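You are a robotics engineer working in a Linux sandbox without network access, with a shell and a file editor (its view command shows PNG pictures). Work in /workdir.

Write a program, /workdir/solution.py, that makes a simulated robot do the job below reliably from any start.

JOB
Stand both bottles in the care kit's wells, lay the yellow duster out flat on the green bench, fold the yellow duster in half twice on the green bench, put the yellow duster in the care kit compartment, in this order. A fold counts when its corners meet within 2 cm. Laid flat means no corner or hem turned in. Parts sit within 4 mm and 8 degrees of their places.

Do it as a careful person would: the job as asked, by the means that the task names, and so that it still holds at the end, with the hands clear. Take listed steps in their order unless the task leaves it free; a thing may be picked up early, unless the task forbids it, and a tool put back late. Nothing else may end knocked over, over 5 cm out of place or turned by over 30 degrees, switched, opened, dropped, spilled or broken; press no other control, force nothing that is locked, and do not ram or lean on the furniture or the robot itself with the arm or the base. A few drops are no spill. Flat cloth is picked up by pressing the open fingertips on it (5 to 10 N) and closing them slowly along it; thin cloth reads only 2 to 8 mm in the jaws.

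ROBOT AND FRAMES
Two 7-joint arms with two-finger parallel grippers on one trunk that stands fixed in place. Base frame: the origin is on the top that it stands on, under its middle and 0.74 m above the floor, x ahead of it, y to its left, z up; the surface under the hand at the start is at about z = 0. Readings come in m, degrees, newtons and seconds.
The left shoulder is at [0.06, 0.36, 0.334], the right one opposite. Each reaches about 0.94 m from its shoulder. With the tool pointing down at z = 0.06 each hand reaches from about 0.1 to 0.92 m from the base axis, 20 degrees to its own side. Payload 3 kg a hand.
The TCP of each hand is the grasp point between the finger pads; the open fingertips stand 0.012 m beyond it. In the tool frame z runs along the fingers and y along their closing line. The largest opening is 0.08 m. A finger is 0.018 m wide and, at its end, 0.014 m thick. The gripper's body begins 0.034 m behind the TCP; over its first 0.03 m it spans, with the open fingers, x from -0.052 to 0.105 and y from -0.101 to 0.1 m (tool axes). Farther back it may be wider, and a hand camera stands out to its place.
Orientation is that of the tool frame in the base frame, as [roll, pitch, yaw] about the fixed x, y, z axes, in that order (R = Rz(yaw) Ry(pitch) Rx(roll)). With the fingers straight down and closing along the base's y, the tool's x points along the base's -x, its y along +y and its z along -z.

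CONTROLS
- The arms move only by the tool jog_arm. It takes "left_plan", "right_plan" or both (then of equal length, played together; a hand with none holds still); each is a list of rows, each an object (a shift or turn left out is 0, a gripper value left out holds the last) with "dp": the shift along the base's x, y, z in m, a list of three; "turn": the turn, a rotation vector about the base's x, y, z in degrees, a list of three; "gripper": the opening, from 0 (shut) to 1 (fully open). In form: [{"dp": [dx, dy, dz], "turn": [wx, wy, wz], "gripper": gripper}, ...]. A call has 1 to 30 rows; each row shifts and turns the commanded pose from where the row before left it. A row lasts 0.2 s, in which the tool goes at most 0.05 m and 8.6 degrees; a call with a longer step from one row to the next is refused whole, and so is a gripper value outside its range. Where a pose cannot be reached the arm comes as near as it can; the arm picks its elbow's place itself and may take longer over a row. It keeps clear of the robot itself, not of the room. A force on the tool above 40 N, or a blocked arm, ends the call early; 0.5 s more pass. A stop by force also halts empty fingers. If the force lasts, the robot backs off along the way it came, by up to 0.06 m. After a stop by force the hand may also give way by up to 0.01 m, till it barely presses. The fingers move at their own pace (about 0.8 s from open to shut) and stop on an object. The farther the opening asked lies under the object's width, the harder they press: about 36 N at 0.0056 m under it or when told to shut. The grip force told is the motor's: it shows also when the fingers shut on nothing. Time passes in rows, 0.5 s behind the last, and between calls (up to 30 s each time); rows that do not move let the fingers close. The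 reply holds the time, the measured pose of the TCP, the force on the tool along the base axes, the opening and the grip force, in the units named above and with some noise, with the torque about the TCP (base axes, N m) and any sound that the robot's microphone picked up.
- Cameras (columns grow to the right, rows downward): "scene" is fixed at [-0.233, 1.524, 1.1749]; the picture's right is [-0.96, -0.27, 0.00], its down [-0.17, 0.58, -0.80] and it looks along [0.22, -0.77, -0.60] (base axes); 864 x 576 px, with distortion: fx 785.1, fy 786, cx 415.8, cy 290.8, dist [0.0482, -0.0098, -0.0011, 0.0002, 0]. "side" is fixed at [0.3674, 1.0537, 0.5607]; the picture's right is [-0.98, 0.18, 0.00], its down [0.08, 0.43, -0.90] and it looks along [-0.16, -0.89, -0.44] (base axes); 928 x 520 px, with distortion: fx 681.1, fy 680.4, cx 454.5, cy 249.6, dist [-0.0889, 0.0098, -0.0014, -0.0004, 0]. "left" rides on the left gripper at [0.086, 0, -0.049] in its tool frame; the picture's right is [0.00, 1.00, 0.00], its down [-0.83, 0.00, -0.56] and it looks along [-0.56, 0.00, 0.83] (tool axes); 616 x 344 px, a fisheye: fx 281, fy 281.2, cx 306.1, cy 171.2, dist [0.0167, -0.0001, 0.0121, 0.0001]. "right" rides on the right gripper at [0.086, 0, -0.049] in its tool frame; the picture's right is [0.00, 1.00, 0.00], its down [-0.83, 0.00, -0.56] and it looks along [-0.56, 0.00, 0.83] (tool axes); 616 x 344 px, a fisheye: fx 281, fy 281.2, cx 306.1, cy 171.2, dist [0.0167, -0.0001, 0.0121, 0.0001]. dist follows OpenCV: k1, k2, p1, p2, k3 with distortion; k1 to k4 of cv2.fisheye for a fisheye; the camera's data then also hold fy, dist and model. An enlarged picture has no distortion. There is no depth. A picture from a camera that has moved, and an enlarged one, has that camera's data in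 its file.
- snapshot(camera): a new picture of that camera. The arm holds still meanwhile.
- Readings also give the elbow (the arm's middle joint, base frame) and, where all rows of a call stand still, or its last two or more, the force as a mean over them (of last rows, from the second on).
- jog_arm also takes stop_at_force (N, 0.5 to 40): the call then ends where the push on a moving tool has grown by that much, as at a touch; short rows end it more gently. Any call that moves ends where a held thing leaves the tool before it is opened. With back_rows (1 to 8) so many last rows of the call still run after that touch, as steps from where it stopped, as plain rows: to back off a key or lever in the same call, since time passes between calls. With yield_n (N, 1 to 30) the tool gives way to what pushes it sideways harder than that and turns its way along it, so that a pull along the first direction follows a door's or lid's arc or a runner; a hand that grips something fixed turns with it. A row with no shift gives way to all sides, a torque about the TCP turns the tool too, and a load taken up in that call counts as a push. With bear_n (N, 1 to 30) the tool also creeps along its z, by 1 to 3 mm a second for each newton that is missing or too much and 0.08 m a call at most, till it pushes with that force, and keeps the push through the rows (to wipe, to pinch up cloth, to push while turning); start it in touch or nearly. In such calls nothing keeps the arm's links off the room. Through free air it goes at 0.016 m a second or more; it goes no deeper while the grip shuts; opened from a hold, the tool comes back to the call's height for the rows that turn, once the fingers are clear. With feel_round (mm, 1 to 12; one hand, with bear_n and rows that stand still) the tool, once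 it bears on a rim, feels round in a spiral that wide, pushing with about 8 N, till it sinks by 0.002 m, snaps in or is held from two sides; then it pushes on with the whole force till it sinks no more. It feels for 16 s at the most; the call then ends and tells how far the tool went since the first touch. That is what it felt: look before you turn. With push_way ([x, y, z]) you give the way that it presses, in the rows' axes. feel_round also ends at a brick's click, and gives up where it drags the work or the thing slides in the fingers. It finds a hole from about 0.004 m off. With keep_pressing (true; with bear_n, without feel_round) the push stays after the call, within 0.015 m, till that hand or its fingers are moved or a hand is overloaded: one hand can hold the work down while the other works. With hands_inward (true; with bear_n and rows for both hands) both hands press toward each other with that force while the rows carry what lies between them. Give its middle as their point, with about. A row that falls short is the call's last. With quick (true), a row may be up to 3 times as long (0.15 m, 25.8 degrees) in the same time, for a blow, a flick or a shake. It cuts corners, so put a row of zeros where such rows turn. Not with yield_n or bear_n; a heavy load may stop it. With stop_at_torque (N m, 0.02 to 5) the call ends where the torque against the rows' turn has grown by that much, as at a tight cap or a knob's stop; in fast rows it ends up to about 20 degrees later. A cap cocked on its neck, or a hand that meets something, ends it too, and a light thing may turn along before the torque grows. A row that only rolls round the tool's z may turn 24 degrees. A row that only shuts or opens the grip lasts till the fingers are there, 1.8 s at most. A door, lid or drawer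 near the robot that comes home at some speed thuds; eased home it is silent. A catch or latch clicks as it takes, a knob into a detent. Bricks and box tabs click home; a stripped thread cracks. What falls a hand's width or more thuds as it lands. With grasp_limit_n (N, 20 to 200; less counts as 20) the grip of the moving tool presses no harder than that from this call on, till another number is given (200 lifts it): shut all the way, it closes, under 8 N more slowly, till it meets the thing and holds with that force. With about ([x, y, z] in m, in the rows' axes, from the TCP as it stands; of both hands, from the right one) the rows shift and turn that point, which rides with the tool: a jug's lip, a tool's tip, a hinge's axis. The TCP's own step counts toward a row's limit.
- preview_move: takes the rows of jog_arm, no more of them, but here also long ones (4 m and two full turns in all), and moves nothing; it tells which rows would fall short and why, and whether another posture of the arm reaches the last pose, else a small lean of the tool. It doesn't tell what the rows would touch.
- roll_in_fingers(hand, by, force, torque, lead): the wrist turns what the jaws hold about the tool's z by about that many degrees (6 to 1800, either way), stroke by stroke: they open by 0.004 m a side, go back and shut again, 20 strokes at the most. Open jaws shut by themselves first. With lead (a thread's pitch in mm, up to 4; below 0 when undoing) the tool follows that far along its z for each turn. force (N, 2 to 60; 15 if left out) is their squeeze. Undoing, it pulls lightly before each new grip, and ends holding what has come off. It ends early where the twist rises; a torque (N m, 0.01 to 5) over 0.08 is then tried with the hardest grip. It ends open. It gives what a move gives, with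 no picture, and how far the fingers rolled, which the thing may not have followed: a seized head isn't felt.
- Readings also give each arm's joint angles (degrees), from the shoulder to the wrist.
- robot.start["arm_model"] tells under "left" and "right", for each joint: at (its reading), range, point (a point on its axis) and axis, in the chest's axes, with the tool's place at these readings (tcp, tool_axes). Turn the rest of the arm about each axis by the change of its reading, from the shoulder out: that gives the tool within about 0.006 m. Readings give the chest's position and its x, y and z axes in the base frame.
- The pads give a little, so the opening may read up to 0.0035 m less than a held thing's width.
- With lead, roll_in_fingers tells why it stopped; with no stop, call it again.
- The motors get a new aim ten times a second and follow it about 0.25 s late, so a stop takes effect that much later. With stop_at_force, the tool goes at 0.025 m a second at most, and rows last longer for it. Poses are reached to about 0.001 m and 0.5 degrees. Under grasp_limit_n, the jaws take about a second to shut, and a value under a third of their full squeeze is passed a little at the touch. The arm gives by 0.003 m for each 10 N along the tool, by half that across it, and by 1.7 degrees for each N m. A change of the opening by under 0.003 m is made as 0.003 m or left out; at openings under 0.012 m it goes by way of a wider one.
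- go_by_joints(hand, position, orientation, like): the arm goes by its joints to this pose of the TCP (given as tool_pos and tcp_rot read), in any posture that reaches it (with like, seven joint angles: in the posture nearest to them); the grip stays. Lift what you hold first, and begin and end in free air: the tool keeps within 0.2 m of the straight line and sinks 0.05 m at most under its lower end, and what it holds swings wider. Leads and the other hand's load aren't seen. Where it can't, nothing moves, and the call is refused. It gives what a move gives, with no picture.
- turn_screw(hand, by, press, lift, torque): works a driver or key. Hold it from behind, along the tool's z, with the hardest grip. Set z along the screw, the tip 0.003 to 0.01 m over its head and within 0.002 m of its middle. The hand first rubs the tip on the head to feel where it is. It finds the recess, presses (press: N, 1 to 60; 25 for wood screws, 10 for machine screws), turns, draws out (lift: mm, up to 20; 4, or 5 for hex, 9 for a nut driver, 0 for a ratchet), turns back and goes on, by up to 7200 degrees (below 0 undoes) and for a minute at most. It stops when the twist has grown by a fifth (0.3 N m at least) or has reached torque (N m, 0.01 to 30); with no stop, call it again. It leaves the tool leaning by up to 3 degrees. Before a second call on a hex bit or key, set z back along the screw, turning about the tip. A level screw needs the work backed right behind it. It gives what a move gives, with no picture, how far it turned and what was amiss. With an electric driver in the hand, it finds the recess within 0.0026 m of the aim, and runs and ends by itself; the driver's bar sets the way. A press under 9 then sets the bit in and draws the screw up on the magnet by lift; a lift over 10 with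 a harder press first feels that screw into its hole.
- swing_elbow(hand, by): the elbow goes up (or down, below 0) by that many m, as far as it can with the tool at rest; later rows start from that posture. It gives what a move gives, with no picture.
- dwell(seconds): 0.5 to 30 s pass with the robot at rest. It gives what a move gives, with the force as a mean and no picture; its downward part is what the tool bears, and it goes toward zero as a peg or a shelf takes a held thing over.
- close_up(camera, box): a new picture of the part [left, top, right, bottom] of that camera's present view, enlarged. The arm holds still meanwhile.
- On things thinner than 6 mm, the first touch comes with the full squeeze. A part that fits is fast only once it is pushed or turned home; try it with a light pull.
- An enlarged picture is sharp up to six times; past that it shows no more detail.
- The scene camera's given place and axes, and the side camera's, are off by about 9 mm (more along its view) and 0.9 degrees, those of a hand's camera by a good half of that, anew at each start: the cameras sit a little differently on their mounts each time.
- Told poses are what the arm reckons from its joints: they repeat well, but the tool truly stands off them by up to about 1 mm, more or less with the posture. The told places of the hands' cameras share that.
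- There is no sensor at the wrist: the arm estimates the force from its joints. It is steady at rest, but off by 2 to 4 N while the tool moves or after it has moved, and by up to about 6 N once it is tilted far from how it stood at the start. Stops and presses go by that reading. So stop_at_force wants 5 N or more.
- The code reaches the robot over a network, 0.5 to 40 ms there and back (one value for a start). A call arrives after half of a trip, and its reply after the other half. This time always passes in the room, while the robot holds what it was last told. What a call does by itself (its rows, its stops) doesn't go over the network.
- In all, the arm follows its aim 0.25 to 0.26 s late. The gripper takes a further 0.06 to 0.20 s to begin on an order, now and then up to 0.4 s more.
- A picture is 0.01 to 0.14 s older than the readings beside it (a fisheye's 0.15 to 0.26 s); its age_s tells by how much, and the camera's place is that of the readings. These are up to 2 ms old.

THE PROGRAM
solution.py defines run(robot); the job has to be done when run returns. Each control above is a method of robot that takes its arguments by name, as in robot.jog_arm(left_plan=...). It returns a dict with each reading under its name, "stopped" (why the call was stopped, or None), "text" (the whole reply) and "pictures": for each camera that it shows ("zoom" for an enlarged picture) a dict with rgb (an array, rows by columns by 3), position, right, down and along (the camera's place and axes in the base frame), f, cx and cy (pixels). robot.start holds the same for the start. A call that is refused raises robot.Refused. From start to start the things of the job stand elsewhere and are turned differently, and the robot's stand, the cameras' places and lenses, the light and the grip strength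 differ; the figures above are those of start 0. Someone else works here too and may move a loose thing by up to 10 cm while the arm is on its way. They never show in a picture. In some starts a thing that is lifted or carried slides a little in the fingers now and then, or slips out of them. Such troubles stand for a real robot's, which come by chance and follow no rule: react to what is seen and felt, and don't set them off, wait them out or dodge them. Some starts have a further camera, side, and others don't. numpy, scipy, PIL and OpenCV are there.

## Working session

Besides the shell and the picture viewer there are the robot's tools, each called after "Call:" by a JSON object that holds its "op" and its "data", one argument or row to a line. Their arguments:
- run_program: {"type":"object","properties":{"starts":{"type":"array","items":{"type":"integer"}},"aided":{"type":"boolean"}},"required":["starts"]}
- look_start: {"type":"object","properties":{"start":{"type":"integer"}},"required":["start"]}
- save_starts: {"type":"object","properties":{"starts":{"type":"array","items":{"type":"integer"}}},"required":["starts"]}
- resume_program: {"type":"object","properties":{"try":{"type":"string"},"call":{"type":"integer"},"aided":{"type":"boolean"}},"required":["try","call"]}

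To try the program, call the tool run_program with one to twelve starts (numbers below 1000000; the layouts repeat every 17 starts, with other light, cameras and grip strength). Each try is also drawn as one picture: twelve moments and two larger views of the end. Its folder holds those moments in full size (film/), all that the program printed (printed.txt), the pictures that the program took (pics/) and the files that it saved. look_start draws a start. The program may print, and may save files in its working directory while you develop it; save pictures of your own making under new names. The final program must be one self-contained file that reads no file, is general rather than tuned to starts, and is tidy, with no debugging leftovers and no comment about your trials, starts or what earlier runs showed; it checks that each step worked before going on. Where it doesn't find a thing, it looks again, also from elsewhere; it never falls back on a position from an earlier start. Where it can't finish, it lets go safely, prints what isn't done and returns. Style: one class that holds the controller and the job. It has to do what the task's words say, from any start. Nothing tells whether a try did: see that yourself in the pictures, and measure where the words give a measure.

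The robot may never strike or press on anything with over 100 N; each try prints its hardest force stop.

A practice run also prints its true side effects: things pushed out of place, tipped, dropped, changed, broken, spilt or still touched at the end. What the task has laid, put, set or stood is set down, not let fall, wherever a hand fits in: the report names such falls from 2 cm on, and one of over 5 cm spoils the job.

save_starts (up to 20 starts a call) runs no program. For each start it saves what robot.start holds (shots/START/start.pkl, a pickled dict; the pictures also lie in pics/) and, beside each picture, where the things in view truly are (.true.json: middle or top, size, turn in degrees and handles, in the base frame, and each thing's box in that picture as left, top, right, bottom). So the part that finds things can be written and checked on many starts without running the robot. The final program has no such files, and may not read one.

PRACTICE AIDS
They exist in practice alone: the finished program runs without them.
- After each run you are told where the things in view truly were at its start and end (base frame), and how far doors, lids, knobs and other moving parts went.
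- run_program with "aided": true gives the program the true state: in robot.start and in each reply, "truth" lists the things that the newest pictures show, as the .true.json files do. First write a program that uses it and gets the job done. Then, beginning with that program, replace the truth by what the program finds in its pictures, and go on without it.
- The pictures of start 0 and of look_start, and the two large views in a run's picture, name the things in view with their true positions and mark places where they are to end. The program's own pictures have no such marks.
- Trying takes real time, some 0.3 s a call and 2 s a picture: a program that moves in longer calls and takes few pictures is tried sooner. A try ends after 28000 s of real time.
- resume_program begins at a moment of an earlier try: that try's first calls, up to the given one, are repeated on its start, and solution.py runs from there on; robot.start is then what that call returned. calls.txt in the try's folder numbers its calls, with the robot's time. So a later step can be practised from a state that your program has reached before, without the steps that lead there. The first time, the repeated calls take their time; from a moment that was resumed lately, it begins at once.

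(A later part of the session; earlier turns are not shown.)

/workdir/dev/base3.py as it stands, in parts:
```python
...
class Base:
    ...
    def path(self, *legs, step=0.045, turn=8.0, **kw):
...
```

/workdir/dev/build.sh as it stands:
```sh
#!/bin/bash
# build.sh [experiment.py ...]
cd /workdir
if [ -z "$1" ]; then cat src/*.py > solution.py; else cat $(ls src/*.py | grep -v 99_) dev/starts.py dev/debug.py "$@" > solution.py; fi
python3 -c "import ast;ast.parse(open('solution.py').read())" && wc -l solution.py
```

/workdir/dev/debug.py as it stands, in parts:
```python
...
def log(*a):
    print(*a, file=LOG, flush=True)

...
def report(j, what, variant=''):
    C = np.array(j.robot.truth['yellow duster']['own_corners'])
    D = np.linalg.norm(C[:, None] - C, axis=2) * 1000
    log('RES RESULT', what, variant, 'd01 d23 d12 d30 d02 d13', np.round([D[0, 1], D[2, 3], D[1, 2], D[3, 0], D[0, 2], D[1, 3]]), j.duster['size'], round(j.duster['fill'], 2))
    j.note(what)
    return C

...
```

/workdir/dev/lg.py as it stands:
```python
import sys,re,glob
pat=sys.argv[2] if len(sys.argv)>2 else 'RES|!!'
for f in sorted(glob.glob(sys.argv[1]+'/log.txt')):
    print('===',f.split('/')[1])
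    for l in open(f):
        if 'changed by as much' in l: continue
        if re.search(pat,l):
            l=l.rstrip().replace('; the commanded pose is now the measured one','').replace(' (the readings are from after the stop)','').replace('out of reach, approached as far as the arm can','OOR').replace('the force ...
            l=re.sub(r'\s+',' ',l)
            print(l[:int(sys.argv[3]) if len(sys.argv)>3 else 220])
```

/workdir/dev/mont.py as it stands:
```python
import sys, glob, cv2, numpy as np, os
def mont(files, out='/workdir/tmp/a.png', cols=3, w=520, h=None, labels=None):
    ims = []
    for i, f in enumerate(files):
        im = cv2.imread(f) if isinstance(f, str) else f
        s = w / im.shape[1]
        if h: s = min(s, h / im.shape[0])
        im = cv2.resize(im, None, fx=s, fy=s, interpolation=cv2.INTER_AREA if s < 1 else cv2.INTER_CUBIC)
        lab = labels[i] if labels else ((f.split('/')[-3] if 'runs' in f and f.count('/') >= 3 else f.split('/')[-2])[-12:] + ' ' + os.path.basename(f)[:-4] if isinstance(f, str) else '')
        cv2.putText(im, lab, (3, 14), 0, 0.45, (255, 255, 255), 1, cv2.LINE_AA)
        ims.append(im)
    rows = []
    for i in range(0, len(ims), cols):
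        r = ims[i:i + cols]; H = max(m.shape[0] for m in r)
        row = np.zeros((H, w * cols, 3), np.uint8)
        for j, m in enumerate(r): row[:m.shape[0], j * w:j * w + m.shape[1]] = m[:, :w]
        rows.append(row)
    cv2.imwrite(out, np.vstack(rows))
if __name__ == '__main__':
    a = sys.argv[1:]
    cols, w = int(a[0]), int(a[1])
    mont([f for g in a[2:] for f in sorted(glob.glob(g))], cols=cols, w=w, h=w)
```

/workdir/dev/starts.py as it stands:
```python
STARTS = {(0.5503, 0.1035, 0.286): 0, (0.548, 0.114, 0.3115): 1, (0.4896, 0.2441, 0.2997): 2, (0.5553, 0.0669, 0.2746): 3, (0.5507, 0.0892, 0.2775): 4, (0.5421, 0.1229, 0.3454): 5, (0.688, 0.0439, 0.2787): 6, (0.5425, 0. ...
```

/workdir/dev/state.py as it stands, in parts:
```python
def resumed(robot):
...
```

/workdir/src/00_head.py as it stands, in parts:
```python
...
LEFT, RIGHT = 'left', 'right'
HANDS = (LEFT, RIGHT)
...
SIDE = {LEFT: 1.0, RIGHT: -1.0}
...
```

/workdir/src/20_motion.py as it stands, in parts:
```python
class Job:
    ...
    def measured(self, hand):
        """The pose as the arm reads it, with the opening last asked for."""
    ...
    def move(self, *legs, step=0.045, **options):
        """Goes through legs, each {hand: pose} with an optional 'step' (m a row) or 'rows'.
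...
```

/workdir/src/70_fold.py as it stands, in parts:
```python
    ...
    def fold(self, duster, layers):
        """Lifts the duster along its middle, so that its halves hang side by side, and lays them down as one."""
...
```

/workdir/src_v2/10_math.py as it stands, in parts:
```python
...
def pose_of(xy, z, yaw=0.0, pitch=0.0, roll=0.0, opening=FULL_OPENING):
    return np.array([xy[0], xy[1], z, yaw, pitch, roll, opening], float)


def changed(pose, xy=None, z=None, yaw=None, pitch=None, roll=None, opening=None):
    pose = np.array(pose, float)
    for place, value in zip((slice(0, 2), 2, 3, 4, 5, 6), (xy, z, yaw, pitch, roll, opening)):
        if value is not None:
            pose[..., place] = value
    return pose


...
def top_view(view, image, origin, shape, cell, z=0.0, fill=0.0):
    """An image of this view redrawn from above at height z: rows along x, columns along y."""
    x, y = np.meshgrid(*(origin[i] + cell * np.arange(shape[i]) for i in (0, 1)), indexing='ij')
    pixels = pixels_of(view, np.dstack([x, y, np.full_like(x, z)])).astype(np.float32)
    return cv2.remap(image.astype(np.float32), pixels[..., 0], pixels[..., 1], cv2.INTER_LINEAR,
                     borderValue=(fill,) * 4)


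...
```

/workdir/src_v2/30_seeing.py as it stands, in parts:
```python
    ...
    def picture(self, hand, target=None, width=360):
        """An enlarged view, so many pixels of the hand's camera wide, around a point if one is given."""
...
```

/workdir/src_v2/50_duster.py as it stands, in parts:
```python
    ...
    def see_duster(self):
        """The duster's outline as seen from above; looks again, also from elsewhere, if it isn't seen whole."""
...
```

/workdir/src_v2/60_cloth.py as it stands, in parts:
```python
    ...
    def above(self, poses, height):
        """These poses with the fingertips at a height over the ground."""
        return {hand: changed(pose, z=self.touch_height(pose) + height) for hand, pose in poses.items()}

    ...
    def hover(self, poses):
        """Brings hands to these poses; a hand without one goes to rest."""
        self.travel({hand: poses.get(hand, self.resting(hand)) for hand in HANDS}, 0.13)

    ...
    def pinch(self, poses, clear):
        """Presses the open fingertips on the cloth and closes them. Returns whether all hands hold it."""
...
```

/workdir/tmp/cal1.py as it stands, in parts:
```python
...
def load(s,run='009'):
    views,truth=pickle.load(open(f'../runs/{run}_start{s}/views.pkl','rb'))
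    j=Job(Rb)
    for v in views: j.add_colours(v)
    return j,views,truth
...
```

View /workdir/tmp/a.png

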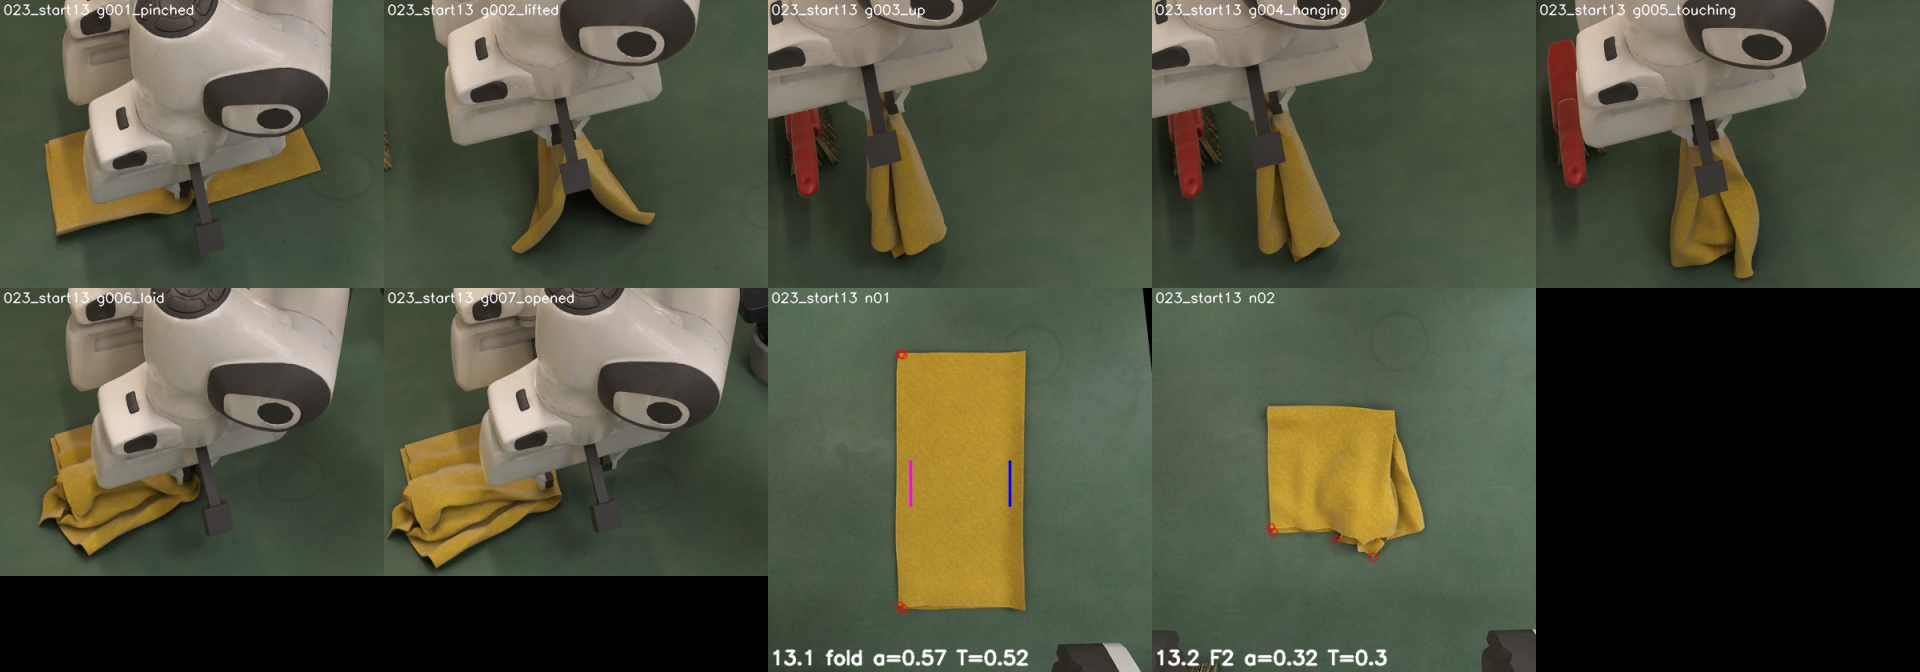

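```bash
cd /workdir; python3 - <<'E'
import pickle,sys,numpy as np,cv2
exec(open('/workdir/src/00_head.py').read()+open('/workdir/src/10_math.py').read())
out=[]
d=pickle.load(open('runs/018_start13/s_hang.pkl','rb')); v=d['views'][3]
out.append(top_view(v,v['rgb'],np.array([0.33,0.24]),(800,800),0.00025,0.02))
d=pickle.load(open('runs/023_start13/n02.pkl','rb')); v=d['view']
out.append(top_view(v,v['rgb'],np.array([0.33,-0.045]),(800,800),0.00025,0.005))
cv2.imwrite('tmp/a.png',np.hstack(out).clip(0,255).astype(np.uint8)[...,::-1])
E
```

```text
(no output)
```

View /workdir/tmp/a.png

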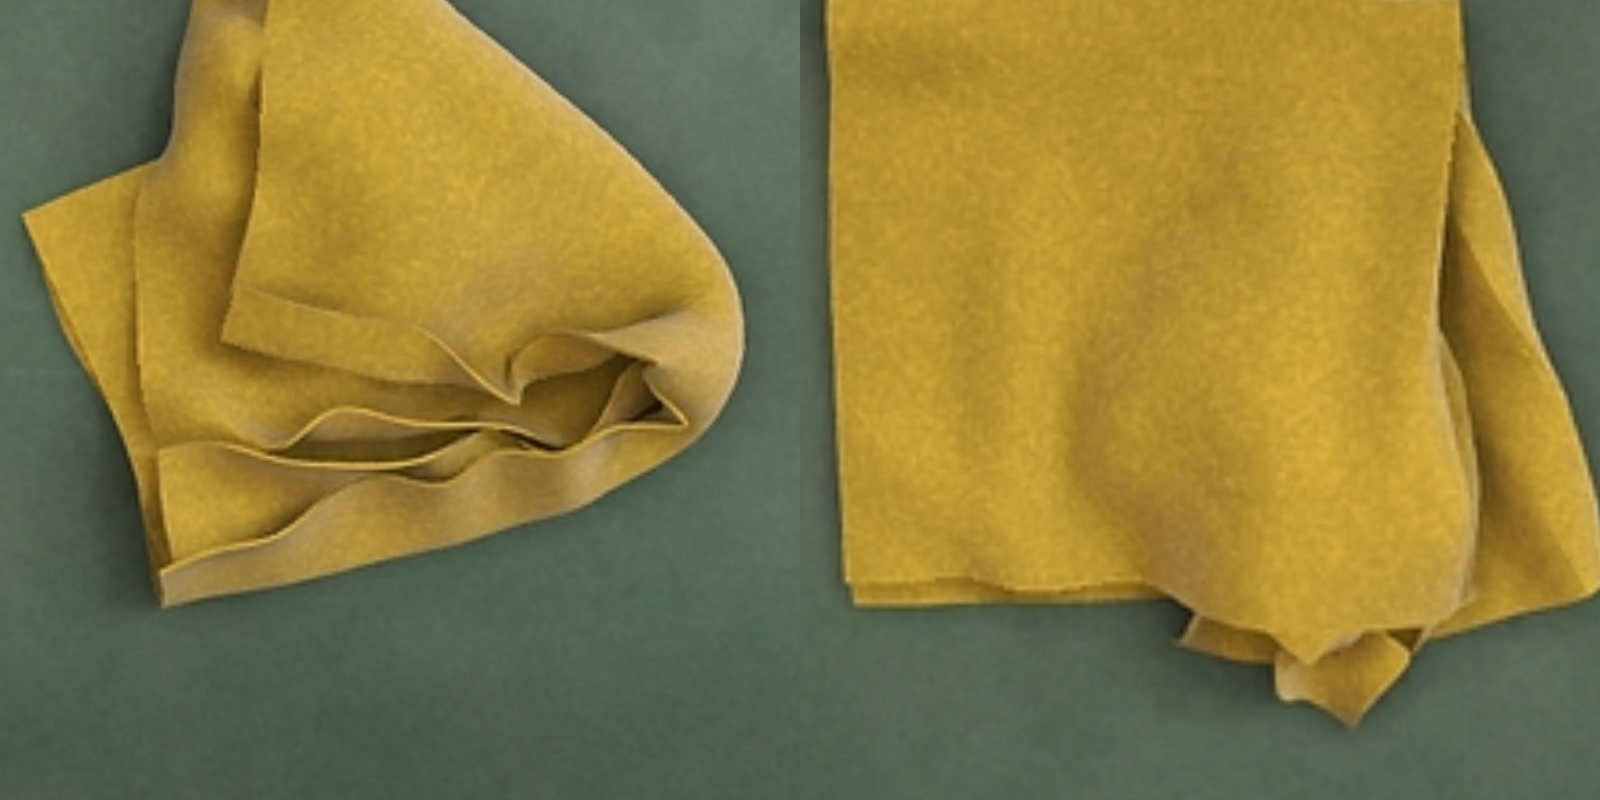

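```bash
cd /workdir; cat > dev/e_study.py <<'E'

def variant(options):
    import os
    return options[int(os.path.basename(os.getcwd())[:3]) % len(options)]

def run(robot):
    j = resumed(robot); j.peeking = True; j.peek = lambda *a: None
    j.V = V = dict(w=(0.044, variant([0.046, 0.076]), 0.056), bias=(0.0, 0.0), inset=(0.018, 0.019, 0.008), hands=(2, 2), lift=0.012)
    d = j.see_duster()
    f = j.fold(d, 2); d = j.see_duster(); report(j, 'F2')
E
dev/build.sh dev/state.py dev/e_study.py
```

```text
1454 solution.py
```

Call:
{"op": "resume_program", "data": {
  "try": "022_start13",
  "call": 202,
  "aided": true
}}

```text
start 13: the program ran to its end; ended at 396 s after 27 calls; force stops 0; side effects: none; picture: runs/024_start13/film.png
truly, at the start (base frame, m): wooden care kit middle [0.302, -0.543, 0.015], turned -167.0 degrees; white polish bottle middle [0.425, -0.246, 0.057], turned 151.0 degrees; yellow oil bottle middle [0.258, -0.317, 0.049], turned -66.0 degrees; yellow duster middle [0.426, 0.201, 0.023], its own corners [[0.376, 0.192, 0.001], [0.466, 0.11, 0.001], [0.397, 0.157, 0.022], [0.382, 0.324, 0.001]], 18% lying open; green bench top [0.338, -0.09, 0.0], turned 90.0 degrees; care kit compartment top [0.333, -0.536, 0.005], turned -167.0 degrees; hand brush middle [0.67, -0.11, 0.039], turned -86.0 degrees; small enamel tin middle [0.675, 0.3, 0.036], turned -120.0 degrees; wood stain tin middle [0.66, 0.41, 0.059], turned -80.0 degrees
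truly, at the end (base frame, m): wooden care kit middle [0.304, -0.544, 0.015], turned -167.0 degrees; white polish bottle middle [0.217, -0.612, 0.062], turned 151.0 degrees; yellow oil bottle middle [0.196, -0.52, 0.054], turned -76.0 degrees; yellow duster middle [0.411, 0.059, 0.012], its own corners [[0.495, 0.062, 0.001], [0.478, 0.07, 0.001], [0.469, -0.029, 0.001], [0.48, -0.024, 0.001]], 27% lying open; green bench top [0.338, -0.09, 0.0], turned 90.0 degrees; care kit compartment top [0.335, -0.537, 0.005], turned -167.0 degrees; hand brush middle [0.67, -0.11, 0.039], turned -86.0 degrees
```

Call:
{"op": "resume_program", "data": {
  "try": "022_start13",
  "call": 202,
  "aided": true
}}

```text
start 13: the program ran to its end; ended at 394 s after 27 calls; force stops 0; side effects: none; picture: runs/025_start13/film.png
truly, at the start (base frame, m): wooden care kit middle [0.302, -0.543, 0.015], turned -167.0 degrees; white polish bottle middle [0.425, -0.246, 0.057], turned 151.0 degrees; yellow oil bottle middle [0.258, -0.317, 0.049], turned -66.0 degrees; yellow duster middle [0.426, 0.201, 0.023], its own corners [[0.376, 0.192, 0.001], [0.466, 0.11, 0.001], [0.397, 0.157, 0.022], [0.382, 0.324, 0.001]], 18% lying open; green bench top [0.338, -0.09, 0.0], turned 90.0 degrees; care kit compartment top [0.333, -0.536, 0.005], turned -167.0 degrees; hand brush middle [0.67, -0.11, 0.039], turned -86.0 degrees; small enamel tin middle [0.675, 0.3, 0.036], turned -120.0 degrees; wood stain tin middle [0.66, 0.41, 0.059], turned -80.0 degrees
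truly, at the end (base frame, m): wooden care kit middle [0.304, -0.544, 0.015], turned -167.0 degrees; white polish bottle middle [0.217, -0.612, 0.062], turned 151.0 degrees; yellow oil bottle middle [0.196, -0.52, 0.054], turned -76.0 degrees; yellow duster middle [0.402, 0.04, 0.004], its own corners [[0.482, -0.033, 0.001], [0.473, -0.004, 0.001], [0.462, -0.04, 0.001], [0.481, -0.033, 0.003]], 26% lying open; green bench top [0.338, -0.09, 0.0], turned 90.0 degrees; care kit compartment top [0.335, -0.537, 0.005], turned -167.0 degrees; hand brush middle [0.67, -0.11, 0.039], turned -86.0 degrees
```

```bash
cd /workdir; python3 dev/lg.py 'runs/02[45]_start*' 'RES|!!' 240;  python3 dev/mont.py 4 400 'runs/024_start13/g*.jpg' 'runs/024_start13/n02.jpg' 'runs/025_start13/g*.jpg' 'runs/025_start13/n02.jpg'
```

```text
=== 024_start13
RES note 1 fold 5.5 0.569 0.52 call 2 rt 4
RES pinch 0 {'left': (0.0051, 7.4, ([ 0.4 , 0.096, -90.191, -20. , 0.046])), 'right': (0.0023, 45.4, ([ 0.399, -0.029, 89.809, -10. , 0.046]))}
RES glance 1 pinched [[0.552, -0.031, 0.001], [0.254, -0.032, 0.001], [0.261, -0.04, 0.003], [0.54, -0.041, 0.001]] [0.0051, 0.0023] [([0.4 , 0.096, 0.014]), ([ 0.399, -0.029, 0.013])]
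RES glance 2 lifted [[0.495, -0.032, 0.001], [0.409, -0.028, 0.001], [0.421, -0.041, 0.002], [0.481, -0.042, 0.001]] [0.0051, 0.0023] [([0.454, 0.099, 0.14 ]), ([ 0.454, -0.027, 0.14 ])]
RES glance 3 up [[0.563, 0.048, 0.001], [0.558, 0.056, 0.002], [0.565, -0.038, 0.052], [0.59, -0.028, 0.054]] [0.0051, 0.0023] [([0.566, 0.103, 0.201]), ([ 0.566, -0.023, 0.201])]
RES stretch 0.125 0.126 [0.9, 0.3, 0.5] [-1.6, -1.1, -0.3]
RES glance 4 hanging [[0.552, 0.053, 0.001], [0.537, 0.066, 0.001], [0.561, -0.038, 0.052], [0.588, -0.03, 0.055]] [0.0048, 0.0023] [([0.565, 0.105, 0.201]), ([ 0.565, -0.026, 0.203])]
RES glance 5 touching [[0.552, 0.048, 0.001], [0.544, 0.062, 0.001], [0.511, -0.039, 0.001], [0.533, -0.025, 0.001]] [0.0048, 0.0023] [([0.526, 0.103, 0.15 ]), ([ 0.526, -0.023, 0.15 ])]
RES glance 6 laid [[0.496, 0.061, 0.001], [0.479, 0.07, 0.001], [0.471, -0.029, 0.001], [0.485, -0.022, 0.001]] [0.0048, 0.0023] [([0.342, 0.103, 0.025]), ([ 0.342, -0.023, 0.025])]
RES glance 7 opened [[0.495, 0.062, 0.001], [0.478, 0.07, 0.001], [0.469, -0.029, 0.001], [0.483, -0.022, 0.001]] [0.0564, 0.0557] [([0.302, 0.103, 0.028]), ([ 0.302, -0.023, 0.028])]
RES RESULT F2 d01 d23 d12 d30 d02 d13 [19. 12. 99. 87. 95. 94.] [0.17 0.175] 0.86
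RES note 2 F2 0 0.283 0.27 call 27 rt 152
=== 025_start13
RES note 1 fold 5.4 0.567 0.52 call 2 rt 4
RES pinch 0 {'left': (0.0057, 4.5, ([ 0.4 , 0.096, -90.062, -20. , 0.076])), 'right': (0.0046, 45.2, ([ 0.399, -0.03 , 89.938, -10. , 0.076]))}
RES glance 1 pinched [[0.526, -0.041, 0.001], [0.275, -0.036, 0.001], [0.276, -0.039, 0.005], [0.522, -0.044, 0.002]] [0.0057, 0.0046] [([0.4 , 0.096, 0.014]), ([ 0.399, -0.03 , 0.013])]
RES glance 2 lifted [[0.465, -0.047, 0.001], [0.44, -0.045, 0.002], [0.43, -0.046, 0.004], [0.473, -0.048, 0.009]] [0.0037, 0.0046] [([0.453, 0.098, 0.13 ]), ([ 0.453, -0.028, 0.13 ])]
RES glance 3 up [[0.575, -0.024, 0.048], [0.568, -0.018, 0.049], [0.554, -0.034, 0.054], [0.594, -0.03, 0.061]] [0.0037, 0.0046] [([0.562, 0.103, 0.186]), ([ 0.562, -0.023, 0.186])]
RES stretch 0.126 0.124 [-0.1, -2.8, 0.8] [-0.8, 0.8, -1.4]
RES glance 4 hanging [[0.561, -0.021, 0.047], [0.559, -0.017, 0.049], [0.543, -0.03, 0.053], [0.575, -0.032, 0.059]] [0.0037, 0.0046] [([0.562, 0.103, 0.186]), ([ 0.561, -0.024, 0.188])]
RES glance 5 touching [[0.528, -0.02, 0.001], [0.528, -0.014, 0.001], [0.513, -0.032, 0.003], [0.539, -0.025, 0.005]] [0.0037, 0.0046] [([0.522, 0.102, 0.135]), ([ 0.522, -0.022, 0.135])]
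RES glance 6 laid [[0.485, -0.034, 0.001], [0.475, -0.005, 0.001], [0.463, -0.042, 0.001], [0.485, -0.034, 0.003]] [0.0039, 0.0046] [([0.357, 0.102, 0.025]), ([ 0.357, -0.022, 0.025])]
RES glance 7 opened [[0.483, -0.033, 0.001], [0.473, -0.004, 0.001], [0.462, -0.04, 0.001], [0.482, -0.033, 0.003]] [0.0557, 0.0559] [([0.317, 0.102, 0.028]), ([ 0.317, -0.022, 0.028])]
RES RESULT F2 d01 d23 d12 d30 d02 d13 [30. 20. 38. 2. 21. 30.] [0.161 0.167] 0.94
RES note 2 F2 0 0.283 0.26 call 27 rt 171
```

View /workdir/tmp/a.png

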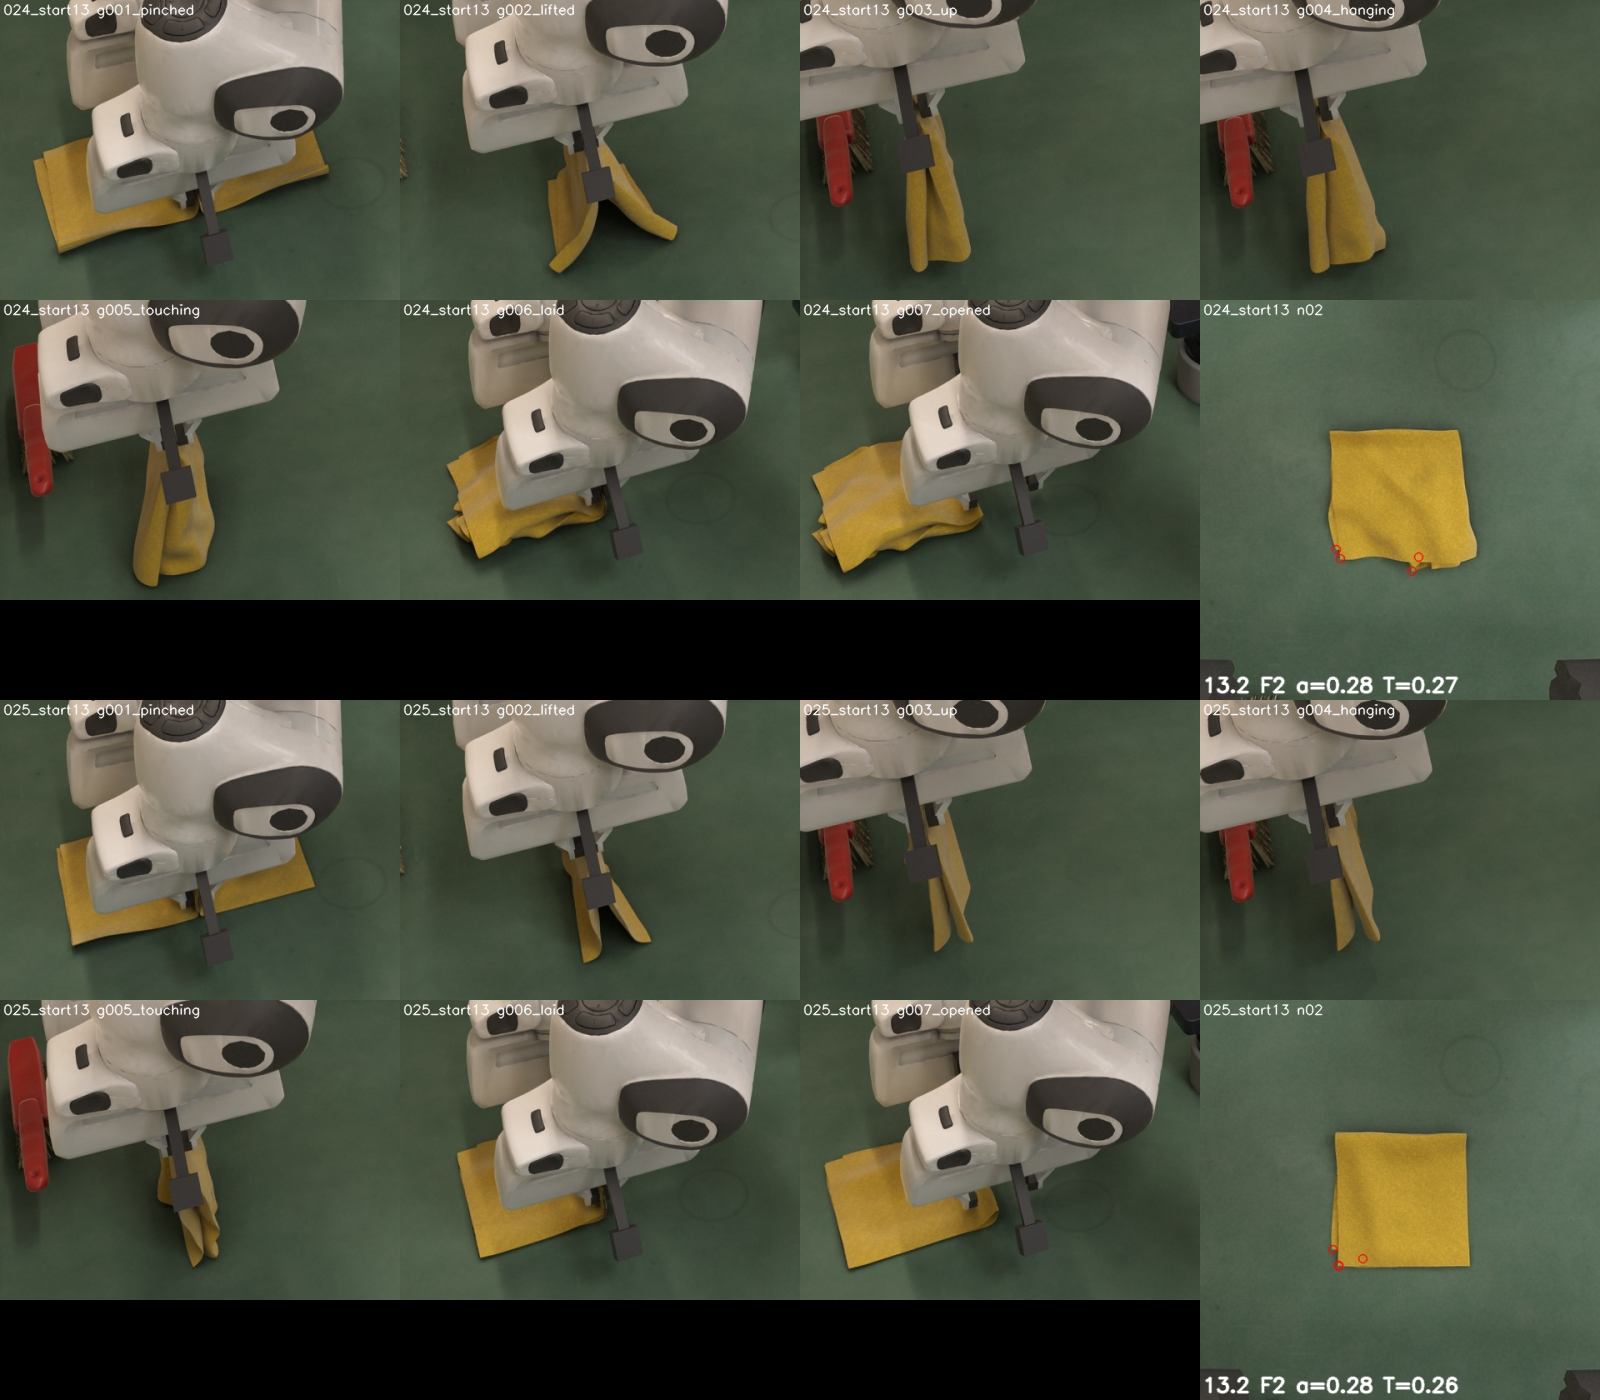

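```bash
cd /workdir; cat > dev/e_study.py <<'E'

def variant(options):
    import os
    return options[int(os.path.basename(os.getcwd())[:3]) % len(options)]

def side(j, tag):
    j.peeks = getattr(j, 'peeks', 0) + 1
    j.move({h: j.aim[h] for h in HANDS}, {'rows': 1})
    p = j.measured(RIGHT); q = p[:3].copy(); q[2] = q[2] / 2
    v = j.picture(RIGHT, q, 300)
    cv2.imwrite(f'g{j.peeks:03d}_{tag}.jpg', v['rgb'][..., ::-1])
    C = np.array(j.robot.truth['yellow duster']['own_corners'])
    log('RES side', tag, np.round((C - [p[0], p[1], 0]) * 1000).astype(int).tolist(), p[:3], [j.state[h + '_opening'] for h in HANDS], j.state['left_wrist_force'], j.state['right_wrist_force'])

def run(robot):
    j = resumed(robot); j.peeking = False
    d = j.see_duster()
    inset, extra, w = variant([(0.024, 0.004, 0.076), (0.019, 0.004, 0.076)])
    f = d['frame']; x = f[:, 0].mean(); y0, y1 = np.sort(f[:, 1])[:2].mean(), np.sort(f[:, 1])[2:].mean(); L = d['size'][1]
    log('RES frame', f, inset, extra, w)
    poses = {LEFT: pose_of((x, y1 - 0.016), 0.014, -90, -20, 0, w), RIGHT: pose_of((x, y0 + inset), 0.014, 90, -20, 0, w)}
    j.hover(j.above(poses, 0.05))
    j.pinch(poses, 0.016)
    j.move({h: j.aim[h] for h in HANDS}, {'rows': 3})
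    side(j, 'pinched')
    at = lambda dx, z, e=extra, o=0.0: {h: changed(p, xy=p[:2] + [dx, SIDE[h] * e / 2], z=z, opening=o) for h, p in poses.items()}
    Lh = (L - w) / 2 + 0.016
    j.move(at(0.02, 0.04), at(0.08, Lh - 0.015), step=0.012); side(j, 'tent')
    j.move(at(0.1, Lh + 0.012), step=0.008); side(j, 'hang')
    j.move(at(0.075, Lh + 0.004), at(0.045, Lh - 0.01), step=0.012); side(j, 'touch')
    j.move(at(0.01, Lh - 0.04), step=0.012); side(j, 'half')
    j.move(at(-0.06, 0.034), at(-0.085, 0.026), step=0.015); side(j, 'laid')
    j.move(at(-0.095, 0.026, o=0.02), at(-0.11, 0.026, o=0.05), at(-0.125, 0.026, o=0.07), {'rows': 2}, {**at(-0.15, 0.03, o=0.07), 'step': 0.01}, at(-0.15, 0.1, o=0.07))
    d = j.see_duster(); report(j, 'F2')
E
dev/build.sh dev/state.py dev/e_study.py
```

```text
1478 solution.py
```

Call:
{"op": "resume_program", "data": {
  "try": "022_start13",
  "call": 202,
  "aided": true
}}

```text
start 13: the program crashed; ended at 398 s after 29 calls; force stops 0; side effects: none; picture: runs/026_start13/film.png
truly, at the start (base frame, m): wooden care kit middle [0.302, -0.543, 0.015], turned -167.0 degrees; white polish bottle middle [0.425, -0.246, 0.057], turned 151.0 degrees; yellow oil bottle middle [0.258, -0.317, 0.049], turned -66.0 degrees; yellow duster middle [0.426, 0.201, 0.023], its own corners [[0.376, 0.192, 0.001], [0.466, 0.11, 0.001], [0.397, 0.157, 0.022], [0.382, 0.324, 0.001]], 18% lying open; green bench top [0.338, -0.09, 0.0], turned 90.0 degrees; care kit compartment top [0.333, -0.536, 0.005], turned -167.0 degrees; hand brush middle [0.67, -0.11, 0.039], turned -86.0 degrees; small enamel tin middle [0.675, 0.3, 0.036], turned -120.0 degrees; wood stain tin middle [0.66, 0.41, 0.059], turned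 -80.0 degrees
truly, at the end (base frame, m): wooden care kit middle [0.304, -0.544, 0.015], turned -167.0 degrees; white polish bottle middle [0.217, -0.612, 0.062], turned 151.0 degrees; yellow oil bottle middle [0.196, -0.52, 0.054], turned -76.0 degrees; yellow duster middle [0.356, 0.026, 0.004], its own corners [[0.428, -0.058, 0.001], [0.427, -0.047, 0.001], [0.409, -0.054, 0.001], [0.409, -0.052, 0.006]], 27% lying open; green bench top [0.338, -0.09, 0.0], turned 90.0 degrees; care kit compartment top [0.335, -0.537, 0.005], turned -167.0 degrees; hand brush middle [0.67, -0.11, 0.039], turned -86.0 degrees
Traceback (most recent call last):
  File "solution.py", line 1478, in run
    d = j.see_duster(); report(j, 'F2')
  File "solution.py", line 900, in see_duster
    view = self.look_at(hand, raised(target, 0.0), 0.46 + 0.03 * min(attempt, 2), 0, 310 + 16 * min(attempt, 2))
  File "solution.py", line 779, in look_at
    self.travel({hand: poses[np.argmin(cost)], **aside})
    ~~~~~~~~~~~^^^^^^^^^^^^^^^^^^^^^^^^^^^^^^^^^^^^^^^^^
  File "solution.py", line 393, in travel
    raise Trouble('a move fell short: ' + str(self.state['stopped'] or 'out of reach'))
<run_path>.Trouble: a move fell short: out of reach
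```

Call:
{"op": "resume_program", "data": {
  "try": "022_start13",
  "call": 202,
  "aided": true
}}

```text
start 13: the program crashed; ended at 392 s after 29 calls; force stops 1, the hardest at 40 N; side effects: none; picture: runs/027_start13/film.png
truly, at the start (base frame, m): wooden care kit middle [0.302, -0.543, 0.015], turned -167.0 degrees; white polish bottle middle [0.425, -0.246, 0.057], turned 151.0 degrees; yellow oil bottle middle [0.258, -0.317, 0.049], turned -66.0 degrees; yellow duster middle [0.426, 0.201, 0.023], its own corners [[0.376, 0.192, 0.001], [0.466, 0.11, 0.001], [0.397, 0.157, 0.022], [0.382, 0.324, 0.001]], 18% lying open; green bench top [0.338, -0.09, 0.0], turned 90.0 degrees; care kit compartment top [0.333, -0.536, 0.005], turned -167.0 degrees; hand brush middle [0.67, -0.11, 0.039], turned -86.0 degrees; small enamel tin middle [0.675, 0.3, 0.036], turned -120.0 degrees; wood stain tin middle [0.66, 0.41, 0.059], turned -80.0 degrees
truly, at the end (base frame, m): wooden care kit middle [0.304, -0.544, 0.015], turned -167.0 degrees; white polish bottle middle [0.217, -0.612, 0.062], turned 151.0 degrees; yellow oil bottle middle [0.196, -0.52, 0.054], turned -76.0 degrees; yellow duster middle [0.356, 0.038, 0.005], its own corners [[0.456, 0.002, 0.001], [0.432, -0.032, 0.001], [0.419, -0.039, 0.001], [0.438, -0.026, 0.002]], 26% lying open; green bench top [0.338, -0.09, 0.0], turned 90.0 degrees; care kit compartment top [0.335, -0.537, 0.005], turned -167.0 degrees; hand brush middle [0.67, -0.11, 0.039], turned -86.0 degrees
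Traceback (most recent call last):
  File "solution.py", line 1478, in run
    d = j.see_duster(); report(j, 'F2')
  File "solution.py", line 900, in see_duster
    view = self.look_at(hand, raised(target, 0.0), 0.46 + 0.03 * min(attempt, 2), 0, 310 + 16 * min(attempt, 2))
  File "solution.py", line 779, in look_at
    self.travel({hand: poses[np.argmin(cost)], **aside})
    ~~~~~~~~~~~^^^^^^^^^^^^^^^^^^^^^^^^^^^^^^^^^^^^^^^^^
  File "solution.py", line 393, in travel
    raise Trouble('a move fell short: ' + str(self.state['stopped'] or 'out of reach'))
<run_path>.Trouble: a move fell short: out of reach
```

```bash
cd /workdir; python3 dev/lg.py 'runs/02[67]_start*' 'RES|!!' 240;  python3 dev/mont.py 4 450 'runs/026_start13/g*.jpg' 'runs/026_start13/n01.jpg' 'runs/026_start13/n01.jpg' 'runs/027_start13/g*.jpg' 'runs/027_start13/n01.jpg'
```

```text
=== 026_start13
RES frame [[ 0.238 -0.049]
RES pinch 0 {'left': (0.0037, 30.6, ([ 0.399, 0.099, -90. , -20. , 0.076])), 'right': (0.0064, 4.5, ([ 0.399, -0.025, 90. , -20. , 0.076]))}
RES side pinched [[127, -18, 1], [-122, -14, 1], [-122, -15, 5], [124, -18, 3]] [ 0.399 -0.025 0.017] [0.0037, 0.0064] [-0.6, -0.6, 5.3] [0.4, -0.4, 9.2]
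RES side tent [[30, -24, 1], [-31, -14, 1], [-32, -16, 3], [22, -23, 5]] [ 0.48 -0.026 0.124] [0.0037, 0.0041] [-1.6, -2.9, -0.1] [-0.6, 3.0, 1.4]
RES side hang [[18, -20, 14], [-4, -10, 7], [-13, -15, 13], [42, -12, 29]] [ 0.499 -0.026 0.15 ] [0.0037, 0.0041] [0.3, -3.3, -0.4] [-2.6, 4.6, -0.5]
RES side touch [[26, -22, 1], [26, -9, 1], [-4, -8, 1], [35, -18, 10]] [ 0.445 -0.026 0.129] [0.0037, 0.0041] [0.6, -4.1, -0.3] [0.5, 3.3, 0.8]
RES side half [[64, -22, 1], [65, -8, 1], [44, -18, 1], [58, 3, 6]] [ 0.41 -0.026 0.099] [0.0037, 0.0041] [-0.3, -3.2, -0.6] [0.5, 4.6, -0.2]
RES side laid [[122, -22, 2], [121, -11, 1], [104, -19, 1], [109, 1, 20]] [ 0.316 -0.026 0.026] [0.0037, 0.0041] [-0.5, -4.0, 2.5] [0.8, 3.5, 2.0]
 !! None ['left hand OOR: row 5 (row 5: joint 6, 7 at its end (1 is at the shoulder); short by 0.011 m and 4.0 degrees)'] q=[-52.0, -9.8, 89.8, 141.5, -147.5, -32.7, 118.1] [28.6, -15.7, 27.2, 164.2, 33.6, 19.5, -45.6]
=== 027_start13
RES frame [[ 0.237 -0.047]
RES pinch 0 {'left': (0.0035, 45.0, ([ 0.399, 0.099, -90. , -20. , 0.076])), 'right': (0.0037, 42.7, ([ 0.399, -0.029, 90. , -20. , 0.076]))}
 !! row 4 (left hand): F> 40 N [] q=[-8.1, 32.8, 37.8, 152.7, 9.2, -8.5, -75.7] [40.6, 28.2, 8.5, 135.9, 84.0, 9.4, -125.2]
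RES side pinched [[140, 1, 1], [-124, -10, 1], [-124, -13, 5], [125, -11, 1]] [ 0.399 -0.028 0.017] [0.0035, 0.0037] [-0.8, 0.0, 3.4] [0.1, -1.1, 2.6]
RES side tent [[51, -2, 1], [-33, -11, 1], [-33, -13, 3], [32, -12, 1]] [ 0.479 -0.03 0.124] [0.0035, 0.0037] [-1.3, -4.8, -0.5] [0.5, 3.8, -0.1]
RES side hang [[17, 10, 1], [-10, -8, 9], [-17, -12, 13], [16, 0, 21]] [ 0.499 -0.03 0.151] [0.0035, 0.0037] [-0.6, -4.6, 0.0] [-0.8, 3.7, -0.7]
RES side touch [[55, 18, 1], [27, -8, 1], [4, -12, 1], [22, -2, 4]] [ 0.445 -0.029 0.13 ] [0.0035, 0.0037] [0.5, -5.2, 0.9] [0.9, 3.2, -0.9]
RES side half [[91, 23, 1], [63, -7, 1], [45, -15, 1], [57, -2, 3]] [ 0.41 -0.029 0.1 ] [0.0035, 0.0037] [0.6, -3.5, 0.6] [0.0, 3.0, 1.3]
RES side laid [[146, 22, 1], [120, -10, 1], [106, -17, 1], [126, -5, 2]] [ 0.316 -0.029 0.027] [0.0037, 0.0037] [0.2, -3.9, 0.9] [2.1, 4.1, 4.1]
 !! None ['left hand OOR: row 2 (row 2: joint 3, 4 at its end (1 is at the shoulder); short by 0.014 m and 0.0 degrees)'] q=[-103.1, 15.0, 163.8, 173.9, 60.6, 6.3, -88.9] [47.7, -8.4, 20.0, 164.1, 63.1, 11.4, -83.2]
```

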